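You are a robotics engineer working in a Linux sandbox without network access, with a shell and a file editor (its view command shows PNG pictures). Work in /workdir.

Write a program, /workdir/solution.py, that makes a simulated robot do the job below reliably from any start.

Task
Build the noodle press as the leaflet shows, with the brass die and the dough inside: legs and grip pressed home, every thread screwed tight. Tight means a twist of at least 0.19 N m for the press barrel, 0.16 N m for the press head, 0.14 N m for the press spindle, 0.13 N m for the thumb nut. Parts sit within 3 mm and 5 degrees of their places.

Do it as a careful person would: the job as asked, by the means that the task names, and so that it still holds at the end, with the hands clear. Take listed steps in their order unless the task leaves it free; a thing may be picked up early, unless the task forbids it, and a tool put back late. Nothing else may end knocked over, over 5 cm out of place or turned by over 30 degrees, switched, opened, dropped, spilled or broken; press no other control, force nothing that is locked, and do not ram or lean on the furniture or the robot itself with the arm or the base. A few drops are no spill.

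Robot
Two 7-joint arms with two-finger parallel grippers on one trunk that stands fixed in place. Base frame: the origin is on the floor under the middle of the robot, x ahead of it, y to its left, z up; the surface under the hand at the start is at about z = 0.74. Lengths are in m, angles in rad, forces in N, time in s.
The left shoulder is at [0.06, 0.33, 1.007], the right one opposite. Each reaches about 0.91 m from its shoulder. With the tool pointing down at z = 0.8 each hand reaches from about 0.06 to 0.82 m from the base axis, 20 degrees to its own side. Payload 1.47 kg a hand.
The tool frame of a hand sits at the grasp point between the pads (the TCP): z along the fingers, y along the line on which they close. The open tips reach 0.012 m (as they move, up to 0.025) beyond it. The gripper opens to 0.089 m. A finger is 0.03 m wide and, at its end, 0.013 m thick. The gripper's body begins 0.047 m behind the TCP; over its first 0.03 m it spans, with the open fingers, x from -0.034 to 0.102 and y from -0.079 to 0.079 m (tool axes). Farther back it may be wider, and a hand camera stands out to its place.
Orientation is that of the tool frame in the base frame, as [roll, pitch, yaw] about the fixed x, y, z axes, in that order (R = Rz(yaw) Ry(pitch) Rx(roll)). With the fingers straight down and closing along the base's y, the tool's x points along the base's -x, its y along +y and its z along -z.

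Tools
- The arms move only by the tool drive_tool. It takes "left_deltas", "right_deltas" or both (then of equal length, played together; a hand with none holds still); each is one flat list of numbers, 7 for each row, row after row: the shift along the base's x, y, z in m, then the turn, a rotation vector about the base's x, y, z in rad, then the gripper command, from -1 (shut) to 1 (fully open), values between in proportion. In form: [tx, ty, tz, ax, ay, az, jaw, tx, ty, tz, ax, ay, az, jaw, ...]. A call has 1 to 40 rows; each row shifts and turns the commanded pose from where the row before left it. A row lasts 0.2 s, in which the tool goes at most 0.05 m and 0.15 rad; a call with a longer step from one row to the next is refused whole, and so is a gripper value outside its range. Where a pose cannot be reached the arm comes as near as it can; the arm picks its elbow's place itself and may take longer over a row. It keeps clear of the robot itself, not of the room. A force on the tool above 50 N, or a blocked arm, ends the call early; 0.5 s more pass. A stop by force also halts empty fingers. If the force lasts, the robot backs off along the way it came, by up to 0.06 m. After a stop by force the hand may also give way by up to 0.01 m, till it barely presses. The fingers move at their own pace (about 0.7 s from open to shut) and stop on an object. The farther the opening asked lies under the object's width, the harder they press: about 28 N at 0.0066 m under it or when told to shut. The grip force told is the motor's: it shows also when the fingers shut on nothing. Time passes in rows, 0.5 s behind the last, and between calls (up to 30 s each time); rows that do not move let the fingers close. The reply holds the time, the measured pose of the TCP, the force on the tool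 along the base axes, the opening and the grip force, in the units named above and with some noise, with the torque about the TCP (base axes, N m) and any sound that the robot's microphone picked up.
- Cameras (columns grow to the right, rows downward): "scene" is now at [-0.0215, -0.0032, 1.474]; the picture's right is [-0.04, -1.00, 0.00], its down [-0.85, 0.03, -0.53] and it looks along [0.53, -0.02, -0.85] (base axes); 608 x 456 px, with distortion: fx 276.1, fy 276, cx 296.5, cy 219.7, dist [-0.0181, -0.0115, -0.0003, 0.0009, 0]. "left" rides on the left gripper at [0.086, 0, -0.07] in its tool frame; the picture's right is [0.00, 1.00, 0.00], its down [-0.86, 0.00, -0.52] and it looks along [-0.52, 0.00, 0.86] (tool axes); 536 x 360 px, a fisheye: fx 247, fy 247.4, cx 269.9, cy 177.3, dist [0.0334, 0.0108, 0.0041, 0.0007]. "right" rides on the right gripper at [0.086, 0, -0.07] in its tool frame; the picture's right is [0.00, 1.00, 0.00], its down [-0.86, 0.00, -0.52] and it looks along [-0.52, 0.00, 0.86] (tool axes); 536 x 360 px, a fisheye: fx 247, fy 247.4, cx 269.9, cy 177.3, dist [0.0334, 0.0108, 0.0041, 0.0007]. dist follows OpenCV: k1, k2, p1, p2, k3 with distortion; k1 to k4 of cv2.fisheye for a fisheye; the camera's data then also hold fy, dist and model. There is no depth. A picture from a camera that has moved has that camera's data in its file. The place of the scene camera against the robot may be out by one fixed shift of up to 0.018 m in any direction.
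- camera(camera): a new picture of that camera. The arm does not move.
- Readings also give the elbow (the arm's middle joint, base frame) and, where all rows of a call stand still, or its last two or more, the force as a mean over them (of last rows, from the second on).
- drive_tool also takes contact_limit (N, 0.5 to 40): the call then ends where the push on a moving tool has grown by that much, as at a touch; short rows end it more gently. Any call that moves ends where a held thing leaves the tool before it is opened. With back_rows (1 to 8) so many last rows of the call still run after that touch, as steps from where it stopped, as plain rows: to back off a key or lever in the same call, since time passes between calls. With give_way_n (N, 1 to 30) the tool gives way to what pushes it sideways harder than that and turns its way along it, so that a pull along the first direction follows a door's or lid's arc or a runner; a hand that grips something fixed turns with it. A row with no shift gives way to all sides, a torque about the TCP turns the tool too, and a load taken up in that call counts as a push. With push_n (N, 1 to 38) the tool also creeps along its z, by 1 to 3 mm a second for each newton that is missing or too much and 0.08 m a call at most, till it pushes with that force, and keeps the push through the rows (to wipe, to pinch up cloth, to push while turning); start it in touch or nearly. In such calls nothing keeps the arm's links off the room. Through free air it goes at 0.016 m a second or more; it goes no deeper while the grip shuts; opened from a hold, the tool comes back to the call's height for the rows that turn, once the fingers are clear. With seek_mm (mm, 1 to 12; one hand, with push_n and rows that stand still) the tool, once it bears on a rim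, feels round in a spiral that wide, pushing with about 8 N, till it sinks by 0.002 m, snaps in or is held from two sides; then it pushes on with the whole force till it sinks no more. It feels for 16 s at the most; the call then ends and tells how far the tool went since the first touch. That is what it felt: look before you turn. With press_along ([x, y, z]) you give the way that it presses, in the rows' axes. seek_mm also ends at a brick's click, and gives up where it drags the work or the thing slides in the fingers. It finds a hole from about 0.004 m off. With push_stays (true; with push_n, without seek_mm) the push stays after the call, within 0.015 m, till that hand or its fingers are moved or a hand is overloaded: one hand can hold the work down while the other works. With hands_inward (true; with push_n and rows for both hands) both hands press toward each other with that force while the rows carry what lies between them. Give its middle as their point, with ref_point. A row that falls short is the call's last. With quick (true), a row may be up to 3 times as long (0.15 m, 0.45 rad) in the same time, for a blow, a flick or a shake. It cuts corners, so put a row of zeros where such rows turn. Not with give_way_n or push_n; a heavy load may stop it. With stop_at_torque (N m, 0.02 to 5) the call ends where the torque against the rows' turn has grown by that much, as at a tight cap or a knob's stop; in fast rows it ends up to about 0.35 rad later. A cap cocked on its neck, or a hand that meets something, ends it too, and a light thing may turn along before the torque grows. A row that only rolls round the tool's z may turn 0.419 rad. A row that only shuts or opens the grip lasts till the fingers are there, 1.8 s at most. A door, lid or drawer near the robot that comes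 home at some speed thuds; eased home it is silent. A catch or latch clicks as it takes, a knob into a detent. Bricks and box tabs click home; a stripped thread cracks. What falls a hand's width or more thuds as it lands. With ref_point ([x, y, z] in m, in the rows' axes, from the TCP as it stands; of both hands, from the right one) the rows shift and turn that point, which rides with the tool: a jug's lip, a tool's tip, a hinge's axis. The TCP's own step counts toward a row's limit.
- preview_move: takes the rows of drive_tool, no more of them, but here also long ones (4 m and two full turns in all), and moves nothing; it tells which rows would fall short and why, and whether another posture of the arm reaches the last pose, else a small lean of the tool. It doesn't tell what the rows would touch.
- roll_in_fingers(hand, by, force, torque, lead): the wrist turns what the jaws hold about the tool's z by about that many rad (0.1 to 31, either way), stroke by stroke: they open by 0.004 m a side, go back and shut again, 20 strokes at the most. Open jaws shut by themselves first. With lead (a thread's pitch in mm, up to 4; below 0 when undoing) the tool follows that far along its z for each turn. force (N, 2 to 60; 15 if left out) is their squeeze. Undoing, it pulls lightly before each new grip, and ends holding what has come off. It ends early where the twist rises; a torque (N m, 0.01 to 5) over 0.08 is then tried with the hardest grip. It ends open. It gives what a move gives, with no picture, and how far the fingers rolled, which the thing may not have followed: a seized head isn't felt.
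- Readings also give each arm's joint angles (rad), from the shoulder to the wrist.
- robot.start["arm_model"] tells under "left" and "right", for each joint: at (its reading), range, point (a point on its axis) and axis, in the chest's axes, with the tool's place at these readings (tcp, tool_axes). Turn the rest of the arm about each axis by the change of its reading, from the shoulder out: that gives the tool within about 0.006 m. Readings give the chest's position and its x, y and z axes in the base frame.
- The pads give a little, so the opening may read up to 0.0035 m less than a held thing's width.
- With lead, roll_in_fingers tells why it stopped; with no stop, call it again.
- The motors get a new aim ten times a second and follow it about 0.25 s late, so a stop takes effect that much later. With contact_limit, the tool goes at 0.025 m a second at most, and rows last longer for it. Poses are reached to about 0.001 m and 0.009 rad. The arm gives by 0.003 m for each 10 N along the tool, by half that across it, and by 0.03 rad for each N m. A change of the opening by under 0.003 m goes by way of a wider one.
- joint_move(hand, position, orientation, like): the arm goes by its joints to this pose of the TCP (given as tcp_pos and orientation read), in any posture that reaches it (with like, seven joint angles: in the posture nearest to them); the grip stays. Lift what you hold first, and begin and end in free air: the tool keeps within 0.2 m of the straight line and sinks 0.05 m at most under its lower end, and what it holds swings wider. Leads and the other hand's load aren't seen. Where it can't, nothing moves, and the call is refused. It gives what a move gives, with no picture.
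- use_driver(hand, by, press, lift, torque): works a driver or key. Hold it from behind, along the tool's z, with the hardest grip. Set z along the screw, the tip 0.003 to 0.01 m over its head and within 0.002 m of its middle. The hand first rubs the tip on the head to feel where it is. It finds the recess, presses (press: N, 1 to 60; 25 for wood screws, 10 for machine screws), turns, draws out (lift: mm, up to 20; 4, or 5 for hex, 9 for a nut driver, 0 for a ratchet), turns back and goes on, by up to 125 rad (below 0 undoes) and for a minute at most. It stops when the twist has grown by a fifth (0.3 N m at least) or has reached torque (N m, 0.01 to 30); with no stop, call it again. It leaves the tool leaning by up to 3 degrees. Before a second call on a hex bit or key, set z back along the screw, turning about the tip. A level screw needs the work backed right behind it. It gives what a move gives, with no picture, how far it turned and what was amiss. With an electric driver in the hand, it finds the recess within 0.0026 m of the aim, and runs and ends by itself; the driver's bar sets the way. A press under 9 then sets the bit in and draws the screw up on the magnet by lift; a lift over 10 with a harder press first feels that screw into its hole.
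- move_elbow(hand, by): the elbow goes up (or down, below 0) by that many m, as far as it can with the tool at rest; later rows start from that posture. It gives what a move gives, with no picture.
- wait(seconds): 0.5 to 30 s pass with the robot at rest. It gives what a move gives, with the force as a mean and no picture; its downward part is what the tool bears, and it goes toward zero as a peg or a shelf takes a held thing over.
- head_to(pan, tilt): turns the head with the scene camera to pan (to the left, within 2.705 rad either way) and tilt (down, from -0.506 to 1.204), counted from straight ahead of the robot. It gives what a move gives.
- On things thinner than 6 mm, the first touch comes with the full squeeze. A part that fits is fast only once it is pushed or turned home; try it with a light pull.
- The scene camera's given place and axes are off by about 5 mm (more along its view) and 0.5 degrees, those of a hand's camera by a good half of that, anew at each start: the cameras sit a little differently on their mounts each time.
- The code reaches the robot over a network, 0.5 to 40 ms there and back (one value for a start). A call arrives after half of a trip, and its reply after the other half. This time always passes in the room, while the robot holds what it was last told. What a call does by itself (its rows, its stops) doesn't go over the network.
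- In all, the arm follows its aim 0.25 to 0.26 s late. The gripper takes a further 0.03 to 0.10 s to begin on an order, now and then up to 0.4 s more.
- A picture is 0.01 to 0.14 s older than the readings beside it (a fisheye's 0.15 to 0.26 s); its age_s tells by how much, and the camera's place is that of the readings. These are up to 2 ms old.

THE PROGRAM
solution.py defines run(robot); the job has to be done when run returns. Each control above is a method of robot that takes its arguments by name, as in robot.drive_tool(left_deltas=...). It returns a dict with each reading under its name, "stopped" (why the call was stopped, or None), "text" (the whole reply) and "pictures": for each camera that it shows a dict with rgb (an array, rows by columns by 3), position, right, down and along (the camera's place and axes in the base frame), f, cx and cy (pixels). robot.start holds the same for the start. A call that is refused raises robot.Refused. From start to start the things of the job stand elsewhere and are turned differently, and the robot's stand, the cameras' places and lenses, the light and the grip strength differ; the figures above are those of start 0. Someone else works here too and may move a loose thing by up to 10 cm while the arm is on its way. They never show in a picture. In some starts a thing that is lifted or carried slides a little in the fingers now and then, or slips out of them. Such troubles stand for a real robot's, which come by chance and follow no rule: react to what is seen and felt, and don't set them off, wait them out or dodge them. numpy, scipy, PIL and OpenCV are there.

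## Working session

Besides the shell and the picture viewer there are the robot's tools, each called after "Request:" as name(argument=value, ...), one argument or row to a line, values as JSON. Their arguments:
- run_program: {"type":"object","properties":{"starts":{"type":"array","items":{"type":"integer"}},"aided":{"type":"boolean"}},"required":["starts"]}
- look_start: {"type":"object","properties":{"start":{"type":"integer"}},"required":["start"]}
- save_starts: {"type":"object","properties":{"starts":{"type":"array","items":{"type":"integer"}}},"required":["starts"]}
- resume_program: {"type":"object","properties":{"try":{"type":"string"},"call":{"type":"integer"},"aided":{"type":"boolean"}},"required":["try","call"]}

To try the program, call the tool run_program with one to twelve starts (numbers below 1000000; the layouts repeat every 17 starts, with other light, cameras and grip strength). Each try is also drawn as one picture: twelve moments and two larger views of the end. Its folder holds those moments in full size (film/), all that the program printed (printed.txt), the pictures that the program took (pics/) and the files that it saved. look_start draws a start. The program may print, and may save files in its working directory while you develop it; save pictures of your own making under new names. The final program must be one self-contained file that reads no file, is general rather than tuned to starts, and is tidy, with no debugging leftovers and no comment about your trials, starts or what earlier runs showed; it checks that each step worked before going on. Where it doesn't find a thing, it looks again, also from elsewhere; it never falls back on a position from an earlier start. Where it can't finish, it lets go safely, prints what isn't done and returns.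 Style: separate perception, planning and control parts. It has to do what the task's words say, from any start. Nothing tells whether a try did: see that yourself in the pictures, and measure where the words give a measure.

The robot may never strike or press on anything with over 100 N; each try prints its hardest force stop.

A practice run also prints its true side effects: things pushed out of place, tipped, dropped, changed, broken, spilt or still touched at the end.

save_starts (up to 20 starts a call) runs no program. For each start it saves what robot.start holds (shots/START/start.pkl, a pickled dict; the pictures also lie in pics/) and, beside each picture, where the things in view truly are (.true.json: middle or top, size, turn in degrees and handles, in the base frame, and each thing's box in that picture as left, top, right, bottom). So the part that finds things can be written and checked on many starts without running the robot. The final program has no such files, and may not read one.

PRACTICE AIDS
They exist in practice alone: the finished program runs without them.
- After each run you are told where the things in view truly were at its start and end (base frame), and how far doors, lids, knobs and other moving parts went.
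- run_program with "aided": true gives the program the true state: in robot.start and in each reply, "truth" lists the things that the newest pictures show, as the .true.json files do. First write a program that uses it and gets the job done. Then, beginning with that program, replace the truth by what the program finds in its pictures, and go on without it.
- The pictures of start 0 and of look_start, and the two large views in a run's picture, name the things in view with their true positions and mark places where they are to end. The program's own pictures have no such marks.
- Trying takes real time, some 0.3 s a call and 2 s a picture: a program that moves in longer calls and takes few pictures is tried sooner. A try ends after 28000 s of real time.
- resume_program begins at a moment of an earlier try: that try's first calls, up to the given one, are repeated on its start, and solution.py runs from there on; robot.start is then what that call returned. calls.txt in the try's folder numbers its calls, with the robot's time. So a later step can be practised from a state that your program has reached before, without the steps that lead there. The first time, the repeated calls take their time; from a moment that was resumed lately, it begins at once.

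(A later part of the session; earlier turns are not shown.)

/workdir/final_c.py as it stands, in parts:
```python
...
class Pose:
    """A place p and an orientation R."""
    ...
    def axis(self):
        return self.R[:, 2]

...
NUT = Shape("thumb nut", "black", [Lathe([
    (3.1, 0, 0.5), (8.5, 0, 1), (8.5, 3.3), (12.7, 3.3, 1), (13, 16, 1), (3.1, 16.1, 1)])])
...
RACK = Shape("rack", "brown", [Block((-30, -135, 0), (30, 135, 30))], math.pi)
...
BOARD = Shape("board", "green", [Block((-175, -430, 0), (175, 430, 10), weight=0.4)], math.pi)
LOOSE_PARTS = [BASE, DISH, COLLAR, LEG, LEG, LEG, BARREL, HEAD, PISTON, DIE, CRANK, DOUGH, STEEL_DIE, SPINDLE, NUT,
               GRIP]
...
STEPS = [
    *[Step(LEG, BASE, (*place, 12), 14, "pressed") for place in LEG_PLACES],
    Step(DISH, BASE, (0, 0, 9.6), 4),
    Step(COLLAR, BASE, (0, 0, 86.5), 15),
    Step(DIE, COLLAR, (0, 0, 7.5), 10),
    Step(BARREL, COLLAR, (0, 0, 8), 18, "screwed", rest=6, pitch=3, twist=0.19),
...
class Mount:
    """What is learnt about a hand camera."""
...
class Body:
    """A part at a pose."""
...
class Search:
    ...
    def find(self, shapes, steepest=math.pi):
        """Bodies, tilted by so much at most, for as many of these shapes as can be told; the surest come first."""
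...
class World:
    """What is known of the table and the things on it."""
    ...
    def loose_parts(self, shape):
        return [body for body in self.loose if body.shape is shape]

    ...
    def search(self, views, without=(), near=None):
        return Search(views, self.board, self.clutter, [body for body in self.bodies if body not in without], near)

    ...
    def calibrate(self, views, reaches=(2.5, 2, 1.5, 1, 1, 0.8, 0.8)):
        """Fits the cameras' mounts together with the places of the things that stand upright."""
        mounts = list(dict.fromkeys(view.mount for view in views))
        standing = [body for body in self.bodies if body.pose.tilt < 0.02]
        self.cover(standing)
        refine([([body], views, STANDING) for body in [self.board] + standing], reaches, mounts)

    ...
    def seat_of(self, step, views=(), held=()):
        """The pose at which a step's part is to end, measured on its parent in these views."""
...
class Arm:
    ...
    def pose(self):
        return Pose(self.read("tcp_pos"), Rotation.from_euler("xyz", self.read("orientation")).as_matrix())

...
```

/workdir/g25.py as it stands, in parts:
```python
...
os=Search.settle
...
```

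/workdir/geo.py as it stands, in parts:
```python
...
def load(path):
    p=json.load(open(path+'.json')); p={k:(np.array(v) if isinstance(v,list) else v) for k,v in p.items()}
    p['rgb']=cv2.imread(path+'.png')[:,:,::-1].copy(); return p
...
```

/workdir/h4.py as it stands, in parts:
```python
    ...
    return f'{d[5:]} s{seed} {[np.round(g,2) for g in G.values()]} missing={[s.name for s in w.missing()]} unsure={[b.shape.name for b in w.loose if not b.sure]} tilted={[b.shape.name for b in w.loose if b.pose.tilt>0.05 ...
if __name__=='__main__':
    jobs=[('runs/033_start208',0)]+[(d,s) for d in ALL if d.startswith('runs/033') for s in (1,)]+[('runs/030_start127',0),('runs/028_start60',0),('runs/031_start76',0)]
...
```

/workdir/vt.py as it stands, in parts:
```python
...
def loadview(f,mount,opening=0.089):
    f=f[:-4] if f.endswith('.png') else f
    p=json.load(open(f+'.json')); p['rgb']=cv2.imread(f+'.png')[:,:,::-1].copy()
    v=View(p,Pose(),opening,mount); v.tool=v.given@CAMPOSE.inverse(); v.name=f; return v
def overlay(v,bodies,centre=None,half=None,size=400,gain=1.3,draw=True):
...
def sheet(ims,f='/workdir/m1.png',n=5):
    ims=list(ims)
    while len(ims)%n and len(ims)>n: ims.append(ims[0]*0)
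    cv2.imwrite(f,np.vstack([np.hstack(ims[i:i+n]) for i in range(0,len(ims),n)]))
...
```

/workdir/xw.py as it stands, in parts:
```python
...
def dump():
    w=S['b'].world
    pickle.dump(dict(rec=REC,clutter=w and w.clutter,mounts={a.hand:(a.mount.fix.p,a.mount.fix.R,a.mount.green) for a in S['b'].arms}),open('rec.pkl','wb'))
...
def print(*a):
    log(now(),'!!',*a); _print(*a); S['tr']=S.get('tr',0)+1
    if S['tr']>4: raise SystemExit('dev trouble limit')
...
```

Request:
run_program(
  starts=[229,230,231,232,233,234,235,236,237,238,239,240],
)

```text
start 229: the program ran to its end; ended at 1066 s after 351 calls; force stops 0; side effects: none; picture: runs/035_start229/film.png
truly, at the start (base frame, m): press base middle [0.48, 0.07, 0.763], turned -90.0 degrees; noodle dish middle [0.381, 0.455, 0.763], turned -89.0 degrees; three-armed collar middle [0.475, 0.283, 0.758], turned -70.0 degrees; brass die middle [0.656, -0.077, 0.759], turned -98.0 degrees; rice dough middle [0.653, -0.342, 0.77], turned 96.0 degrees; piston middle [0.585, -0.098, 0.764], turned -19.0 degrees; crank middle [0.321, -0.216, 0.76], turned -111.0 degrees; press leg middle [0.63, 0.45, 0.81], turned -90.0 degrees; press leg middle [0.63, 0.38, 0.81], turned -90.0 degrees; press leg middle [0.63, 0.31, 0.81], turned -90.0 degrees; press barrel middle [0.384, -0.112, 0.787], turned 69.0 degrees; press head middle [0.498, -0.196, 0.767], turned -93.0 degrees; press spindle middle [0.669, 0.023, 0.796], turned 47.0 degrees; thumb nut middle [0.446, -0.38, 0.748], turned -16.0 degrees; wooden grip middle [0.626, -0.201, 0.766], turned 131.0 degrees; wooden block middle [0.63, 0.345, 0.765], turned -90.0 degrees
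truly, at the end (base frame, m): press base middle [0.48, 0.07, 0.763], turned -90.0 degrees; noodle dish middle [0.48, 0.069, 0.773], turned 166.0 degrees; three-armed collar middle [0.498, 0.07, 0.845], turned -90.0 degrees; crank middle [0.46, 0.049, 1.003], turned -133.0 degrees; press leg middle [0.444, 0.008, 0.807], turned -150.0 degrees; press leg middle [0.444, 0.133, 0.807], turned -165.0 degrees; press leg middle [0.552, 0.07, 0.807], turned -76.0 degrees; press barrel middle [0.48, 0.07, 0.882], turned 82.0 degrees; press head middle [0.48, 0.07, 0.927], turned -70.0 degrees; press spindle middle [0.48, 0.07, 0.963], turned 49.0 degrees; thumb nut middle [0.48, 0.07, 1.007], turned 89.0 degrees; wooden grip middle [0.438, 0.025, 1.016], turned 163.0 degrees
Fitting the piston: the piston slipped out of the fingers.
The noodle press is built.

start 230: the program ran to its end; ended at 1130 s after 368 calls; force stops 0; side effects: none; picture: runs/035_start230/film.png
truly, at the start (base frame, m): press base middle [0.53, 0.12, 0.763], turned -90.0 degrees; noodle dish middle [0.48, 0.47, 0.763], turned -90.0 degrees; three-armed collar middle [0.551, 0.308, 0.758], turned 12.0 degrees; brass die middle [0.674, -0.092, 0.759], turned -120.0 degrees; rice dough middle [0.734, -0.332, 0.76], turned 96.0 degrees; piston middle [0.429, -0.198, 0.764], turned 71.0 degrees; crank middle [0.37, -0.106, 0.76], turned -111.0 degrees; press leg middle [0.68, 0.5, 0.81], turned -90.0 degrees; press leg middle [0.68, 0.43, 0.81], turned -90.0 degrees; press leg middle [0.68, 0.36, 0.81], turned -90.0 degrees; press barrel middle [0.701, 0.148, 0.787], turned 50.0 degrees; press head middle [0.515, -0.308, 0.767], turned -69.0 degrees; press spindle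 middle [0.63, 0.519, 0.796], turned -164.0 degrees; thumb nut middle [0.586, -0.252, 0.758], turned -53.0 degrees; wooden grip middle [0.411, -0.015, 0.766], turned 128.0 degrees; steel die middle [0.525, -0.035, 0.759], turned -90.0 degrees
truly, at the end (base frame, m): press base middle [0.53, 0.12, 0.763], turned -90.0 degrees; noodle dish middle [0.53, 0.12, 0.773], turned 167.0 degrees; three-armed collar middle [0.521, 0.136, 0.845], turned 29.0 degrees; crank middle [0.51, 0.099, 1.003], turned -135.0 degrees; press leg middle [0.494, 0.058, 0.807], turned -135.0 degrees; press leg middle [0.602, 0.12, 0.807], turned -150.0 degrees; press leg middle [0.494, 0.183, 0.807], turned -109.0 degrees; press barrel middle [0.53, 0.12, 0.882], turned 35.0 degrees; press head middle [0.53, 0.12, 0.927], turned -26.0 degrees; press spindle middle [0.53, 0.12, 0.963], turned 137.0 degrees; thumb nut middle [0.53, 0.12, 1.007], turned -32.0 degrees; wooden grip middle [0.487, 0.076, 1.016], turned 143.0 degrees
The noodle press is built.

start 231: the program ran to its end; ended at 1045 s after 329 calls; force stops 0; side effects: none; picture: runs/035_start231/film.png
truly, at the start (base frame, m): press base middle [0.469, 0.025, 0.763], turned 177.0 degrees; noodle dish middle [0.338, 0.372, 0.763], turned 89.0 degrees; three-armed collar middle [0.398, 0.21, 0.758], turned -90.0 degrees; brass die middle [0.326, -0.109, 0.759], turned 156.0 degrees; rice dough middle [0.495, -0.181, 0.77], turned -116.0 degrees; piston middle [0.594, -0.42, 0.761], turned -169.0 degrees; crank middle [0.604, 0.021, 0.764], turned -93.0 degrees; press leg middle [0.58, 0.4, 0.81], turned -90.0 degrees; press leg middle [0.58, 0.33, 0.81], turned -90.0 degrees; press leg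 middle [0.58, 0.26, 0.81], turned -90.0 degrees; press barrel middle [0.578, -0.127, 0.787], turned -85.0 degrees; press head middle [0.576, -0.234, 0.767], turned -112.0 degrees; press spindle middle [0.652, 0.168, 0.786], turned -46.0 degrees; thumb nut middle [0.262, -0.052, 0.748], turned -80.0 degrees; wooden grip middle [0.294, -0.323, 0.767], turned -59.0 degrees; steel die middle [0.425, -0.135, 0.759], turned -90.0 degrees
truly, at the end (base frame, m): press base middle [0.469, 0.025, 0.763], turned 177.0 degrees; noodle dish middle [0.468, 0.025, 0.773], turned 10.0 degrees; three-armed collar middle [0.485, 0.034, 0.845], turned -63.0 degrees; crank middle [0.443, 0.012, 1.003], turned -153.0 degrees; press leg middle [0.465, -0.047, 0.807], turned -153.0 degrees; press leg middle [0.533, 0.058, 0.807], turned -168.0 degrees; press leg middle [0.409, 0.064, 0.807], turned -109.0 degrees; press barrel middle [0.469, 0.025, 0.882], turned -59.0 degrees; press head middle [0.469, 0.025, 0.927], turned -147.0 degrees; press spindle middle [0.469, 0.025, 0.963], turned -62.0 degrees; thumb nut middle [0.469, 0.025, 1.007], turned -63.0 degrees; wooden grip middle [0.414, -0.003, 1.016], turned -17.0 degrees; orange t-shirt middle [0.388, 0.612, 0.778]; wooden block middle [0.58, 0.295, 0.765], turned -90.0 degrees; steel die middle [0.425, -0.135, 0.759], turned -90.0 degrees
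The noodle press is built.

start 232: the program ran to its end; ended at 1356 s after 543 calls; force stops 0; side effects: none; picture: runs/035_start232/film.png
truly, at the start (base frame, m): press base middle [0.351, -0.036, 0.763], turned 84.0 degrees; noodle dish middle [0.345, 0.322, 0.763], turned 36.0 degrees; three-armed collar middle [0.366, 0.156, 0.758], turned 9.0 degrees; brass die middle [0.335, -0.442, 0.759], turned 1.0 degrees; rice dough middle [0.344, -0.342, 0.77], turned 4.0 degrees; piston middle [0.479, -0.396, 0.764], turned -147.0 degrees; crank middle [0.295, -0.263, 0.764], turned 7.0 degrees; press leg middle [0.58, 0.35, 0.81], turned -90.0 degrees; press leg middle [0.58, 0.28, 0.81], turned -90.0 degrees; press leg middle [0.58, 0.21, 0.81], turned -90.0 degrees; press barrel middle [0.516, -0.178, 0.787], turned 71.0 degrees; press head middle [0.573, -0.399, 0.767], turned 140.0 degrees; press spindle middle [0.617, 0.128, 0.796], turned 20.0 degrees; thumb nut middle [0.276, -0.185, 0.752], turned 42.0 degrees; wooden grip middle [0.498, -0.296, 0.766], turned 78.0 degrees; wooden block middle [0.58, 0.245, 0.765], turned -90.0 degrees
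truly, at the end (base frame, m): press base middle [0.351, -0.036, 0.763], turned 83.0 degrees; noodle dish middle [0.35, -0.036, 0.773], turned -15.0 degrees; three-armed collar middle [0.361, -0.021, 0.845], turned -37.0 degrees; crank middle [0.321, -0.025, 1.0], turned 162.0 degrees; press leg middle [0.28, -0.028, 0.807], turned 173.0 degrees; press leg middle [0.38, -0.102, 0.807], turned -142.0 degrees; press leg middle [0.394, 0.022, 0.807], turned -82.0 degrees; press barrel middle [0.351, -0.035, 0.882], turned 95.0 degrees; press head middle [0.351, -0.035, 0.927], turned -154.0 degrees; press spindle middle [0.351, -0.035, 0.963], turned -18.0 degrees; wooden grip middle [0.498, -0.296, 0.766], turned 78.0 degrees; orange t-shirt middle [0.388, 0.562, 0.778]; steel die middle [0.425, -0.185, 0.759], turned -90.0 degrees; blue plastic basin middle [0.495, 0.557, 0.765], turned -90.0 degrees
Fitting the thumb nut: the thumb nut slipped out of the fingers.
Fitting the thumb nut: it cannot be gripped along its axis.
Stopped: the thumb nut is not to be seen. Not in place: thumb nut, grip.

start 233: the program ran to its end; ended at 1060 s after 343 calls; force stops 0; side effects: none; picture: runs/035_start233/film.png
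truly, at the start (base frame, m): press base middle [0.476, 0.017, 0.763], turned -90.0 degrees; noodle dish middle [0.439, 0.386, 0.763], turned 101.0 degrees; three-armed collar middle [0.436, 0.216, 0.758], turned -100.0 degrees; brass die middle [0.365, -0.262, 0.759], turned 124.0 degrees; rice dough middle [0.517, -0.411, 0.77], turned 116.0 degrees; piston middle [0.545, -0.246, 0.764], turned 107.0 degrees; crank middle [0.403, -0.135, 0.764], turned -99.0 degrees; press leg middle [0.622, 0.398, 0.81], turned -90.0 degrees; press leg middle [0.623, 0.328, 0.81], turned -90.0 degrees; press leg middle [0.624, 0.258, 0.81], turned -90.0 degrees; press barrel middle [0.57, -0.159, 0.787], turned -123.0 degrees; press head middle [0.595, -0.332, 0.767], turned -12.0 degrees; press spindle middle [0.71, 0.299, 0.786], turned 48.0 degrees; thumb nut middle [0.322, -0.139, 0.752], turned 113.0 degrees; wooden grip middle [0.444, -0.389, 0.766], turned -145.0 degrees; orange t-shirt middle [0.438, 0.612, 0.778]
truly, at the end (base frame, m): press base middle [0.476, 0.017, 0.763], turned -90.0 degrees; noodle dish middle [0.475, 0.017, 0.773], turned 10.0 degrees; three-armed collar middle [0.493, 0.018, 0.845], turned -90.0 degrees; crank middle [0.449, 0.004, 1.003], turned -153.0 degrees; press leg middle [0.439, 0.079, 0.807], turned -165.0 degrees; press leg middle [0.44, -0.046, 0.807], turned -135.0 degrees; press leg middle [0.548, 0.017, 0.807], turned -74.0 degrees; press barrel middle [0.475, 0.017, 0.882], turned -93.0 degrees; press head middle [0.475, 0.017, 0.927], turned 30.0 degrees; press spindle middle [0.475, 0.017, 0.963], turned 28.0 degrees; thumb nut middle [0.475, 0.017, 1.007], turned 102.0 degrees; wooden grip middle [0.42, -0.011, 1.016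], turned -89.0 degrees; orange t-shirt middle [0.438, 0.612, 0.778]
The noodle press is built.

start 234: the program ran to its end; ended at 1244 s after 423 calls; force stops 0; side effects: none; picture: runs/035_start234/film.png
truly, at the start (base frame, m): press base middle [0.48, -0.03, 0.763], turned -90.0 degrees; noodle dish middle [0.498, 0.336, 0.763], turned 178.0 degrees; three-armed collar middle [0.41, 0.178, 0.758], turned 28.0 degrees; brass die middle [0.41, -0.264, 0.759], turned 92.0 degrees; rice dough middle [0.648, -0.288, 0.77], turned 165.0 degrees; piston middle [0.657, -0.444, 0.764], turned 37.0 degrees; crank middle [0.646, -0.187, 0.764], turned 110.0 degrees; press leg middle [0.63, 0.35, 0.81], turned -90.0 degrees; press leg middle [0.63, 0.28, 0.81], turned -90.0 degrees; press leg middle [0.63, 0.21, 0.81], turned -90.0 degrees; press barrel middle [0.519, -0.481, 0.784], turned -111.0 degrees; press head middle [0.556, -0.202, 0.767], turned -94.0 degrees; press spindle middle [0.699, 0.259, 0.786], turned 176.0 degrees; thumb nut middle [0.467, -0.355, 0.758], turned -169.0 degrees; wooden grip middle [0.319, -0.251, 0.751], turned -92.0 degrees; steel die middle [0.475, -0.185, 0.759], turned -90.0 degrees
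truly, at the end (base frame, m): press base middle [0.48, -0.03, 0.763], turned -90.0 degrees; noodle dish middle [0.481, -0.03, 0.773], turned 88.0 degrees; three-armed collar middle [0.471, -0.014, 0.845], turned 29.0 degrees; crank middle [0.453, -0.02, 1.003], turned 159.0 degrees; press leg middle [0.444, -0.092, 0.807], turned -135.0 degrees; press leg middle [0.444, 0.033, 0.807], turned -90.0 degrees; press leg middle [0.552, -0.03, 0.807], turned -75.0 degrees; press barrel middle [0.48, -0.03, 0.882], turned -51.0 degrees; press head middle [0.48, -0.03, 0.927], turned -68.0 degrees; press spindle middle [0.48, -0.03, 0.963], turned 160.0 degrees; thumb nut middle [0.48, -0.03, 1.007], turned 65.0 degrees; wooden grip middle [0.422, -0.008, 1.016], turned 65.0 degrees; orange t-shirt middle [0.438, 0.562, 0.778]; steel die middle [0.475, -0.185, 0.759], turned -90.0 degrees
Fitting the brass die: the brass die slipped out of the fingers.
Fitting the dough: the dough slipped out of the fingers.
The noodle press is built.

start 235: the program ran to its end; ended at 1115 s after 350 calls; force stops 0; side effects: none; picture: runs/035_start235/film.png
truly, at the start (base frame, m): press base middle [0.361, 0.113, 0.763], turned -92.0 degrees; noodle dish middle [0.422, 0.484, 0.763], turned 30.0 degrees; three-armed collar middle [0.398, 0.31, 0.758], turned -90.0 degrees; brass die middle [0.608, 0.099, 0.759], turned 133.0 degrees; rice dough middle [0.357, -0.058, 0.77], turned -23.0 degrees; piston middle [0.461, -0.222, 0.764], turned -63.0 degrees; crank middle [0.292, -0.24, 0.764], turned 139.0 degrees; press leg middle [0.58, 0.5, 0.81], turned -90.0 degrees; press leg middle [0.58, 0.43, 0.81], turned -90.0 degrees; press leg middle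 [0.58, 0.36, 0.81], turned -90.0 degrees; press barrel middle [0.39, -0.325, 0.785], turned 169.0 degrees; press head middle [0.481, -0.323, 0.765], turned -84.0 degrees; press spindle middle [0.664, 0.229, 0.786], turned -17.0 degrees; thumb nut middle [0.596, 0.015, 0.758], turned 133.0 degrees; wooden grip middle [0.491, -0.073, 0.766], turned -168.0 degrees; steel die middle [0.425, -0.035, 0.759], turned -90.0 degrees
truly, at the end (base frame, m): press base middle [0.361, 0.113, 0.763], turned -92.0 degrees; noodle dish middle [0.361, 0.112, 0.773], turned 27.0 degrees; three-armed collar middle [0.379, 0.112, 0.845], turned -92.0 degrees; crank middle [0.339, 0.133, 1.003], turned 136.0 degrees; press leg middle [0.323, 0.052, 0.807], turned 178.0 degrees; press leg middle [0.433, 0.11, 0.807], turned -137.0 degrees; press leg middle [0.328, 0.177, 0.807], turned -167.0 degrees; press barrel middle [0.361, 0.113, 0.882], turned 107.0 degrees; press head middle [0.361, 0.113, 0.927], turned -4.0 degrees; press spindle middle [0.361, 0.113, 0.963], turned -43.0 degrees; thumb nut middle [0.361, 0.113, 1.007], turned 95.0 degrees; wooden grip middle [0.316, 0.155, 1.016], turned -153.0 degrees; wooden block middle [0.58, 0.395, 0.765], turned -90.0 degrees
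The noodle press is built.

start 236: the program ran to its end; ended at 1101 s after 361 calls; force stops 0; side effects: none; picture: runs/035_start236/film.png
truly, at the start (base frame, m): press base middle [0.38, 0.07, 0.763], turned -90.0 degrees; noodle dish middle [0.363, 0.441, 0.763], turned -5.0 degrees; three-armed collar middle [0.348, 0.26, 0.758], turned -90.0 degrees; brass die middle [0.224, 0.011, 0.756], turned -114.0 degrees; rice dough middle [0.485, -0.345, 0.77], turned -44.0 degrees; piston middle [0.405, -0.155, 0.764], turned -32.0 degrees; crank middle [0.239, -0.107, 0.764], turned 52.0 degrees; press leg middle [0.53, 0.45, 0.81], turned -90.0 degrees; press leg middle [0.53, 0.38, 0.81], turned -90.0 degrees; press leg middle [0.53, 0.31, 0.81], turned -90.0 degrees; press barrel middle [0.397, -0.375, 0.785], turned -116.0 degrees; press head middle [0.549, -0.227, 0.767], turned 16.0 degrees; press spindle middle [0.27, 0.377, 0.796], turned 124.0 degrees; thumb nut middle [0.474, -0.196, 0.758], turned -48.0 degrees; wooden grip middle [0.29, -0.377, 0.757], turned 63.0 degrees; steel die middle [0.375, -0.085, 0.759], turned -90.0 degrees
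truly, at the end (base frame, m): press base middle [0.38, 0.07, 0.763], turned -90.0 degrees; noodle dish middle [0.379, 0.072, 0.773], turned -109.0 degrees; three-armed collar middle [0.398, 0.071, 0.845], turned -90.0 degrees; crank middle [0.352, 0.08, 1.003], turned 161.0 degrees; press leg middle [0.344, 0.008, 0.807], turned -150.0 degrees; press leg middle [0.344, 0.133, 0.807], turned -165.0 degrees; press leg middle [0.452, 0.071, 0.807], turned -75.0 degrees; press barrel middle [0.38, 0.071, 0.882], turned -161.0 degrees; press head middle [0.38, 0.071, 0.927], turned 50.0 degrees; press spindle middle [0.38, 0.071, 0.963], turned 72.0 degrees; thumb nut middle [0.38, 0.071, 1.007], turned -45.0 degrees; wooden grip middle [0.321, 0.091, 1.016], turned 118.0 degrees; wooden block middle [0.53, 0.345, 0.765], turned -90.0 degrees; orange t-shirt middle [0.338, 0.662, 0.778]
The noodle press is built.

start 237: the program ran to its end; ended at 1073 s after 354 calls; force stops 0; side effects: none; picture: runs/035_start237/film.png
truly, at the start (base frame, m): press base middle [0.48, 0.07, 0.763], turned -90.0 degrees; noodle dish middle [0.484, 0.424, 0.763], turned -36.0 degrees; three-armed collar middle [0.423, 0.244, 0.758], turned -177.0 degrees; brass die middle [0.524, -0.341, 0.759], turned 33.0 degrees; rice dough middle [0.383, -0.347, 0.77], turned 54.0 degrees; piston middle [0.477, -0.222, 0.764], turned -86.0 degrees; crank middle [0.651, 0.057, 0.764], turned -35.0 degrees; press leg middle [0.63, 0.45, 0.81], turned -90.0 degrees; press leg middle [0.63, 0.38, 0.81], turned -90.0 degrees; press leg middle [0.63, 0.31, 0.81], turned -90.0 degrees; press barrel middle [0.566, -0.111, 0.787], turned 59.0 degrees; press head middle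 [0.604, -0.211, 0.767], turned -82.0 degrees; press spindle middle [0.66, 0.184, 0.796], turned -95.0 degrees; thumb nut middle [0.65, -0.025, 0.758], turned -28.0 degrees; wooden grip middle [0.384, -0.193, 0.766], turned -47.0 degrees; wooden block middle [0.63, 0.345, 0.765], turned -90.0 degrees
truly, at the end (base frame, m): press base middle [0.48, 0.07, 0.763], turned -90.0 degrees; noodle dish middle [0.48, 0.071, 0.773], turned -142.0 degrees; three-armed collar middle [0.471, 0.054, 0.845], turned 149.0 degrees; crank middle [0.452, 0.078, 1.003], turned 164.0 degrees; press leg middle [0.444, 0.008, 0.807], turned -150.0 degrees; press leg middle [0.444, 0.132, 0.807], turned -164.0 degrees; press leg middle [0.552, 0.07, 0.807], turned -75.0 degrees; press barrel middle [0.48, 0.07, 0.882], turned 68.0 degrees; press head middle [0.48, 0.07, 0.927], turned -57.0 degrees; press spindle middle [0.48, 0.07, 0.963], turned -105.0 degrees; thumb nut middle [0.48, 0.07, 1.007], turned -90.0 degrees; wooden grip middle [0.421, 0.087, 1.016], turned -33.0 degrees
Fitting the barrel: the barrel slipped out of the fingers.
Fitting the head: the head slipped out of the fingers.
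The noodle press is built.

start 238: the program ran to its end; ended at 1111 s after 351 calls; force stops 0; side effects: none; picture: runs/035_start238/film.png
truly, at the start (base frame, m): press base middle [0.43, -0.03, 0.763], turned -90.0 degrees; noodle dish middle [0.312, 0.286, 0.763], turned -1.0 degrees; three-armed collar middle [0.463, 0.157, 0.758], turned 94.0 degrees; brass die middle [0.591, -0.306, 0.759], turned -38.0 degrees; rice dough middle [0.495, -0.4, 0.77], turned -112.0 degrees; piston middle [0.375, -0.45, 0.764], turned -5.0 degrees; crank middle [0.279, -0.14, 0.763], turned 146.0 degrees; press leg middle [0.58, 0.35, 0.81], turned -90.0 degrees; press leg middle [0.58, 0.28, 0.81], turned -90.0 degrees; press leg middle [0.58, 0.21, 0.81], turned -90.0 degrees; press barrel middle [0.344, -0.327, 0.787], turned -111.0 degrees; press head middle [0.589, -0.43, 0.767], turned -44.0 degrees; press spindle middle [0.302, 0.076, 0.796], turned 145.0 degrees; thumb nut middle [0.508, -0.228, 0.758], turned -71.0 degrees; wooden grip middle [0.269, -0.346, 0.757], turned 94.0 degrees; steel die middle [0.425, -0.185, 0.759], turned -90.0 degrees
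truly, at the end (base frame, m): press base middle [0.43, -0.03, 0.763], turned -90.0 degrees; noodle dish middle [0.431, -0.03, 0.773], turned -92.0 degrees; three-armed collar middle [0.421, -0.014, 0.845], turned 29.0 degrees; crank middle [0.406, -0.013, 1.003], turned 143.0 degrees; press leg middle [0.502, -0.03, 0.807], turned 180.0 degrees; press leg middle [0.394, -0.092, 0.807], turned -135.0 degrees; press leg middle [0.394, 0.032, 0.807], turned -90.0 degrees; press barrel middle [0.43, -0.03, 0.882], turned -67.0 degrees; press head middle [0.43, -0.03, 0.927], turned 5.0 degrees; press spindle middle [0.43, -0.03, 0.963], turned 145.0 degrees; thumb nut middle [0.43, -0.03, 1.007], turned -78.0 degrees; wooden grip middle [0.38, 0.007, 1.016], turned -154.0 degrees; orange t-shirt middle [0.388, 0.562, 0.778]; steel die middle [0.425, -0.185, 0.759], turned -90.0 degrees; blue plastic basin middle [0.495, 0.557, 0.765], turned -90.0 degrees
The noodle press is built.

start 239: the program ran to its end; ended at 1112 s after 350 calls; force stops 0; side effects: none; picture: runs/035_start239/film.png
truly, at the start (base frame, m): press base middle [0.43, 0.02, 0.763], turned -90.0 degrees; noodle dish middle [0.448, 0.389, 0.763], turned -117.0 degrees; three-armed collar middle [0.401, 0.22, 0.758], turned -84.0 degrees; brass die middle [0.472, -0.266, 0.759], turned -50.0 degrees; rice dough middle [0.506, -0.373, 0.77], turned 36.0 degrees; piston middle [0.609, -0.429, 0.759], turned -44.0 degrees; crank middle [0.46, -0.435, 0.754], turned 8.0 degrees; press leg middle [0.58, 0.4, 0.81], turned -90.0 degrees; press leg middle [0.58, 0.33, 0.81], turned -90.0 degrees; press leg middle [0.58, 0.26, 0.81], turned -90.0 degrees; press barrel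 middle [0.598, 0.018, 0.787], turned -126.0 degrees; press head middle [0.548, -0.173, 0.767], turned 119.0 degrees; press spindle middle [0.663, 0.293, 0.786], turned -150.0 degrees; thumb nut middle [0.272, -0.047, 0.748], turned -24.0 degrees; wooden grip middle [0.383, -0.42, 0.757], turned 14.0 degrees; green board middle [0.46, 0.02, 0.745], turned -90.0 degrees
truly, at the end (base frame, m): press base middle [0.43, 0.021, 0.763], turned -90.0 degrees; noodle dish middle [0.429, 0.021, 0.773], turned 153.0 degrees; three-armed collar middle [0.448, 0.021, 0.845], turned -90.0 degrees; crank middle [0.401, 0.024, 1.003], turned 172.0 degrees; press leg middle [0.394, -0.042, 0.807], turned -150.0 degrees; press leg middle [0.394, 0.083, 0.807], turned -165.0 degrees; press leg middle [0.502, 0.021, 0.807], turned -75.0 degrees; press barrel middle [0.43, 0.021, 0.882], turned 0.0 degrees; press head middle [0.43, 0.021, 0.927], turned 157.0 degrees; press spindle middle [0.43, 0.021, 0.963], turned 174.0 degrees; thumb nut middle [0.43, 0.021, 1.007], turned 2.0 degrees; wooden grip middle [0.368, 0.029, 1.016], turned 74.0 degrees; orange t-shirt middle [0.388, 0.612, 0.778]; wooden block middle [0.58, 0.296, 0.765], turned -90.0 degrees; steel die middle [0.425, -0.135, 0.759], turned -90.0 degrees
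The noodle press is built.

start 240: the program ran to its end; ended at 1098 s after 358 calls; force stops 0; side effects: none; picture: runs/035_start240/film.png
truly, at the start (base frame, m): press base middle [0.426, 0.1, 0.763], turned 180.0 degrees; noodle dish middle [0.332, 0.482, 0.763], turned 35.0 degrees; three-armed collar middle [0.441, 0.311, 0.758], turned -75.0 degrees; brass die middle [0.381, -0.136, 0.759], turned 144.0 degrees; rice dough middle [0.596, -0.303, 0.77], turned -139.0 degrees; piston middle [0.559, -0.22, 0.764], turned -21.0 degrees; crank middle [0.288, 0.204, 0.764], turned 101.0 degrees; press leg middle [0.573, 0.501, 0.81], turned -89.0 degrees; press leg middle [0.573, 0.431, 0.81], turned -89.0 degrees; press leg middle [0.574, 0.361, 0.81], turned -89.0 degrees; press barrel middle [0.425, -0.293, 0.787], turned 162.0 degrees; press head middle [0.554, -0.132, 0.767], turned -54.0 degrees; press spindle middle [0.567, 0.141, 0.796], turned -120.0 degrees; thumb nut middle [0.265, -0.077, 0.752], turned 95.0 degrees; wooden grip middle [0.626, -0.188, 0.766], turned 139.0 degrees; steel die middle [0.423, -0.036, 0.759], turned -89.0 degrees
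truly, at the end (base frame, m): press base middle [0.426, 0.1, 0.763], turned 180.0 degrees; noodle dish middle [0.426, 0.1, 0.773], turned -55.0 degrees; three-armed collar middle [0.441, 0.11, 0.845], turned -61.0 degrees; crank middle [0.405, 0.121, 1.003], turned 135.0 degrees; press leg middle [0.488, 0.136, 0.807], turned -165.0 degrees; press leg middle [0.425, 0.028, 0.807], turned -150.0 degrees; press leg middle [0.364, 0.137, 0.807], turned -165.0 degrees; press barrel middle [0.426, 0.101, 0.882], turned -153.0 degrees; press head middle [0.426, 0.101, 0.927], turned -19.0 degrees; press spindle middle [0.426, 0.101, 0.963], turned -133.0 degrees; thumb nut middle [0.425, 0.101, 1.007], turned 6.0 degrees; wooden grip middle [0.382, 0.144, 1.016], turned 138.0 degrees; wooden block middle [0.574, 0.396, 0.765], turned -89.0 degrees
The noodle press is built.
```

```bash
cd /workdir && export OMP_NUM_THREADS=1 && cat > h11.py <<'E'
import glob,json,sys,numpy as np
d=sys.argv[1]; a,b=float(sys.argv[2]),float(sys.argv[3])
calls=[l.split() for l in open(d+'/calls.txt')]
cams=[c for c in calls if c[3]=='camera']
fs=[f for f in sorted(glob.glob(d+'/pics/*.json')) if '/000_' not in f]
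for c,f in zip(cams,fs):
    if a<float(c[1])<b:
        j=json.load(open(f)); print(c[0],c[1],f.split('/')[-1][:-5],np.round(j['position'],3),np.round(j['along'],2))
E
python3 h11.py runs/035_start232 780 1200 | head -60
```

```text
284 795.8 324_left [ 0.449 -0.123  0.886] [ 0.45  0.26 -0.85]
291 811.2 331_left [ 0.427 -0.059  1.126] [-0.49  0.15 -0.86]
296 818.9 336_left [ 0.427 -0.056  1.127] [-0.49  0.15 -0.86]
301 828.7 341_right [ 0.282 -0.294  0.907] [-0.04  0.52 -0.86]
305 834.8 346_right [ 0.368 -0.122  0.907] [-0.43 -0.29 -0.86]
309 841.9 350_right [ 0.175 -0.137  0.906] [ 0.47 -0.22 -0.86]
312 872.3 353_right [ 0.294 -0.116  0.882] [-0.06 -0.44 -0.89]
320 881.5 362_right [ 0.287 -0.296  0.925] [-0.03  0.52 -0.86]
322 884.7 364_right [ 0.374 -0.123  0.924] [-0.43 -0.29 -0.86]
326 891.9 368_right [ 0.183 -0.135  0.924] [ 0.46 -0.22 -0.86]
331 932.3 374_left [ 0.188 -0.222  0.866] [ 0.53  0.23 -0.81]
337 946.5 380_left [0.555 0.025 0.875] [-0.44  0.26 -0.86]
345 959.0 388_left [0.333 0.052 0.936] [ 0.45  0.24 -0.86]
349 966.2 392_left [0.572 0.011 0.915] [-0.44  0.27 -0.86]
351 969.5 394_left [0.482 0.179 0.916] [-0.01 -0.52 -0.86]
355 978.0 399_left [0.547 0.011 0.874] [-0.4   0.33 -0.86]
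359 985.8 403_left [0.333 0.049 0.95 ] [ 0.46  0.24 -0.85]
363 993.1 407_left [0.574 0.008 0.912] [-0.44  0.27 -0.86]
365 996.3 409_left [0.484 0.175 0.912] [-0.01 -0.51 -0.86]
369 1005.3 413_left [0.55  0.018 0.874] [-0.43  0.29 -0.86]
373 1013.0 417_left [0.332 0.05  0.951] [ 0.46  0.24 -0.85]
377 1020.4 421_left [0.572 0.008 0.91 ] [-0.44  0.27 -0.86]
379 1023.6 423_left [0.483 0.176 0.912] [-0.01 -0.52 -0.86]
384 1037.8 429_right [ 0.575 -0.03   0.812] [-0.64  0.63 -0.44]
389 1048.7 434_left [0.332 0.05  0.954] [ 0.46  0.23 -0.86]
393 1055.8 438_left [0.571 0.008 0.913] [-0.44  0.28 -0.86]
395 1058.9 440_left [0.483 0.176 0.914] [-0.01 -0.52 -0.86]
398 1065.4 443_left [0.557 0.03  0.875] [-0.47  0.22 -0.86]
402 1073.6 447_left [0.335 0.049 0.951] [ 0.46  0.24 -0.86]
406 1080.8 451_left [0.573 0.007 0.911] [-0.43  0.27 -0.86]
408 1084.0 454_left [0.484 0.176 0.911] [-0.02 -0.52 -0.86]
412 1092.3 458_left [0.547 0.014 0.873] [-0.42  0.31 -0.85]
416 1100.3 462_left [0.333 0.05  0.951] [ 0.46  0.24 -0.86]
420 1107.4 466_left [0.573 0.006 0.912] [-0.44  0.27 -0.86]
422 1110.6 468_left [0.483 0.176 0.911] [-0.01 -0.52 -0.85]
427 1126.1 473_right [ 0.579 -0.026  0.813] [-0.66  0.61 -0.44]
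433 1138.0 479_right [0.414 0.024 1.13 ] [-0.38 -0.36 -0.85]
441 1150.2 488_right [0.413 0.022 1.131] [-0.38 -0.35 -0.85]
446 1158.9 493_left [0.259 0.353 1.118] [ 0.43  0.29 -0.86]
448 1163.4 495_left [0.643 0.497 1.119] [-0.38 -0.35 -0.86]
450 1165.6 497_left [0.663 0.192 1.118] [-0.38  0.35 -0.86]
452 1169.9 499_left [0.361 0.321 1.119] [ 0.36 -0.37 -0.86]
454 1175.9 501_left [0.255 0.079 1.118] [ 0.46  0.25 -0.85]
456 1179.3 503_left [0.644 0.089 1.118] [-0.51  0.07 -0.85]
461 1187.8 508_right [ 0.258 -0.352  1.119] [ 0.43 -0.29 -0.85]
463 1192.3 510_right [ 0.644 -0.498  1.119] [-0.38  0.35 -0.85]
465 1194.4 512_right [ 0.664 -0.191  1.12 ] [-0.38 -0.35 -0.86]
467 1198.7 514_right [ 0.36  -0.322  1.119] [ 0.36  0.37 -0.86]
```

View /workdir/runs/035_start232/film.png

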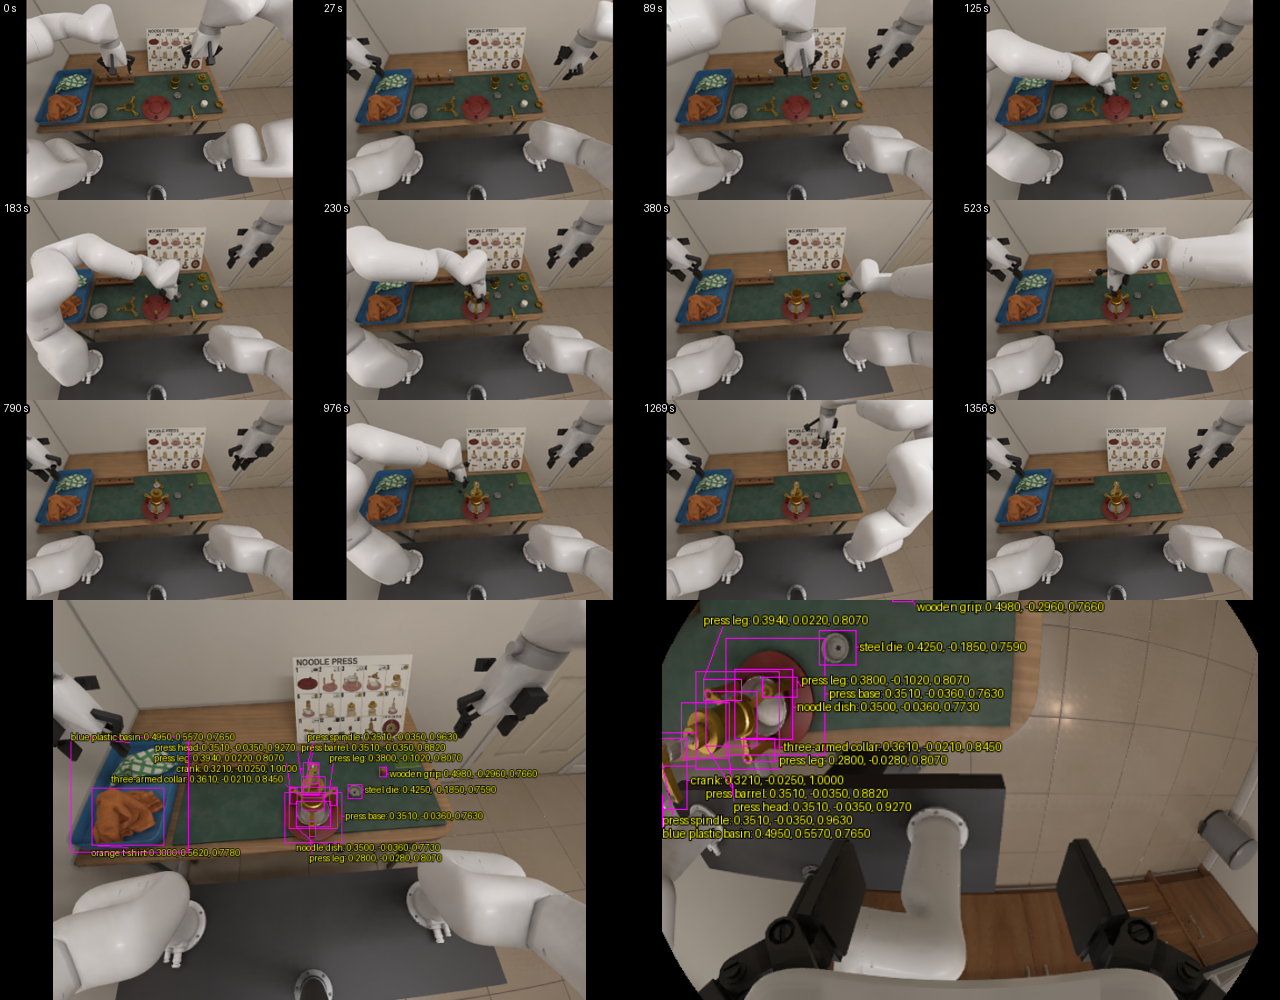

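```bash
cd /workdir && export OMP_NUM_THREADS=1 && cat > h5.py <<'E'
from vt import *
d=sys.argv[1]+'/pics/'
fs=[glob.glob(d+n+'_*.png')[0] for n in sys.argv[2:]]
ims=[]
for f in fs:
    im=cv2.imread(f); im=np.clip(im*1.4,0,255).astype(np.uint8); cv2.putText(im,f.split('/')[-1],(5,20),0,0.6,(255,255,255),2); ims.append(im)
sheet(ims,n=3)
E
python3 h5.py runs/035_start232 353 362 374 380 388 392 399 407 413 429 473 479; sed -n '310,345p;427,445p' runs/035_start232/calls.txt | tr '\n' ';'
```

```text
310 871.2 s joint_move;311 872.3 s drive_tool;312 872.3 s camera;313 873.1 s drive_tool;314 874.8 s drive_tool;315 875.7 s drive_tool;316 877.0 s drive_tool;317 878.6 s drive_tool;318 880.5 s joint_move;319 881.5 s drive_tool;320 881.5 s camera;321 884.7 s joint_move;322 884.7 s camera;323 887.0 s drive_tool;324 890.0 s joint_move;325 891.9 s drive_tool;326 891.9 s camera;327 924.2 s drive_tool;328 927.0 s joint_move;329 929.6 s joint_move;330 932.3 s drive_tool;331 932.3 s camera;332 933.3 s drive_tool;333 935.4 s drive_tool;334 936.3 s drive_tool;335 937.4 s drive_tool;336 946.5 s drive_tool;337 946.5 s camera;338 947.4 s drive_tool;339 949.2 s drive_tool;340 950.1 s drive_tool;341 951.5 s drive_tool;342 954.0 s drive_tool;343 957.0 s joint_move;344 959.0 s drive_tool;345 959.0 s camera;427 1126.1 s camera;428 1127.7 s drive_tool;429 1129.4 s drive_tool;430 1130.3 s drive_tool;431 1131.4 s drive_tool;432 1138.0 s drive_tool;433 1138.0 s camera;434 1141.6 s drive_tool;435 1143.5 s drive_tool;436 1144.8 s drive_tool;437 1146.1 s drive_tool;438 1147.7 s drive_tool;439 1149.1 s joint_move;440 1150.2 s drive_tool;441 1150.2 s camera;442 1151.8 s drive_tool;443 1153.7 s joint_move;444 1157.4 s joint_move;445 1158.9 s drive_tool;
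```

View /workdir/m1.png

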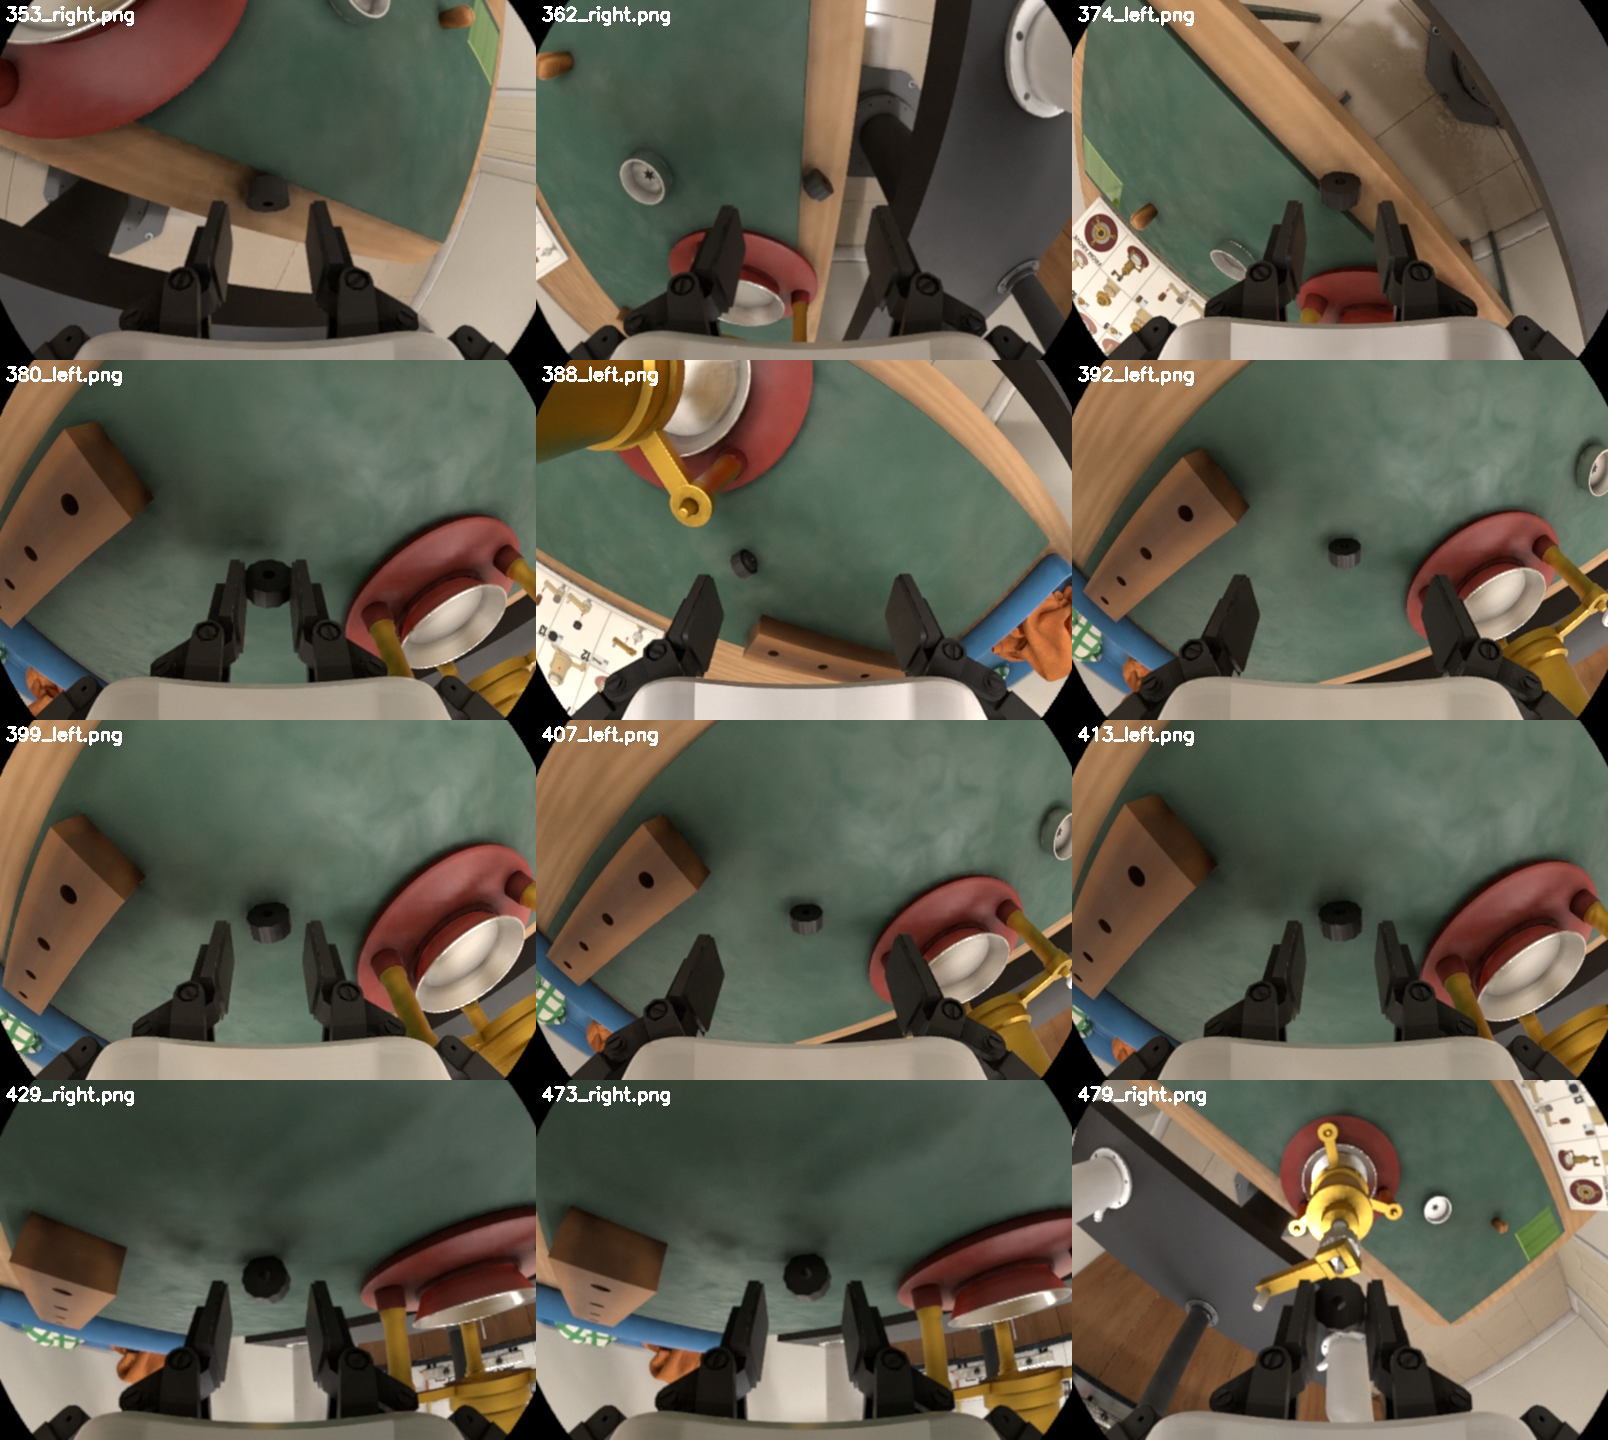

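```bash
cd /workdir && export OMP_NUM_THREADS=1 OPENBLAS_NUM_THREADS=1 && cat > h12.py <<'E'
"""offline world from the pics of a clean run"""
from vt import *
import os
def offline(d):
    M={'left':Mount(),'right':Mount()}
    fs=[f for f in sorted(glob.glob(d+'/pics/*_[lr]*.png')) if '/000_' not in f]
    V=lambda f,o=0.089: loadview(f,M['left' if 'left' in f else 'right'],o)
    get=lambda n,o=0.089: V(glob.glob(d+'/pics/%03d_*.png'%n)[0],o)
    c=d+'/off.pkl'
    if not os.path.exists(c):
        w=World([V(f) for f in fs[:12]]); w.calibrate([V(f) for f in fs[:18]])
        pickle.dump(({h:(m.fix.p,m.fix.R,m.green) for h,m in M.items()},[(b.shape.name,b.pose.p,b.pose.R) for b in [w.board]+w.bodies],w.clutter),open(c,'wb'))
    ms,bs,cl=pickle.load(open(c,'rb')); SH={s.name:s for s in LOOSE_PARTS+[RACK,BOARD]}
    for h,(p,R,g) in ms.items(): M[h].fix=Pose(p,R); M[h].green=g
    B=[Body(SH[n],Pose(p,R)) for n,p,R in bs]
    w=World.__new__(World); w.board,w.rack,w.press,w.loose,w.clutter=B[0],B[1],[B[2]],B[3:],cl
    for b in w.loose: b.sure=True
    return w,get
def built(w,upto):
    for s in STEPS:
        if s.shape is upto: break
        w.press.append(Body(s.shape,w.seat_of(s))); w.loose.remove(w.loose_parts(s.shape)[0])
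def desc(b): return 's%.2f tilt %.0f bearing %.0f mid %s'%(b.support,math.degrees(b.pose.tilt),math.degrees(math.atan2(b.pose.axis[1],b.pose.axis[0])),b.middle)
if __name__=='__main__':
    w,get=offline('runs/035_start232'); built(w,NUT); n=w.loose_parts(NUT)[0]; print('survey',desc(n)); w.loose.remove(n)
    ims=[]
    for ns,place in (((341,346,350),(0.276,-0.185,0.755)),((362,364,368),(0.276,-0.185,0.755)),((388,392,394),(0.48,0.07,0.76)),((403,407,409),(0.48,0.07,0.76)),((417,421,423),(0.48,0.07,0.76)),((462,466,468),(0.48,0.07,0.76))):
        vs=[get(k) for k in ns]
        f=w.search(vs,(),np.array(place)).find([NUT]); print(ns,[desc(b) for b in f])
        for v in vs: ims+=[overlay(v,f,size=260,gain=2.5,draw=False),overlay(v,f,size=260,gain=2.5)]
    sheet(ims,n=6)
E
python3 h12.py
```

```text
survey s0.00 tilt 54 bearing -174 mid [ 0.2759 -0.1848  0.752 ]
(341, 346, 350) ['s0.61 tilt 51 bearing -174 mid [ 0.2755 -0.1848  0.7521]']
(362, 364, 368) ['s0.65 tilt 91 bearing -134 mid [ 0.2714 -0.1803  0.7525]']
(388, 392, 394) ['s0.36 tilt 0 bearing 33 mid [0.4797 0.0659 0.758 ]']
(403, 407, 409) ['s0.36 tilt 0 bearing 44 mid [0.4793 0.066  0.758 ]']
(417, 421, 423) ['s0.34 tilt 0 bearing 6 mid [0.4796 0.0657 0.758 ]']
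(462, 466, 468) ['s0.32 tilt 0 bearing 12 mid [0.48   0.0657 0.758 ]']
```

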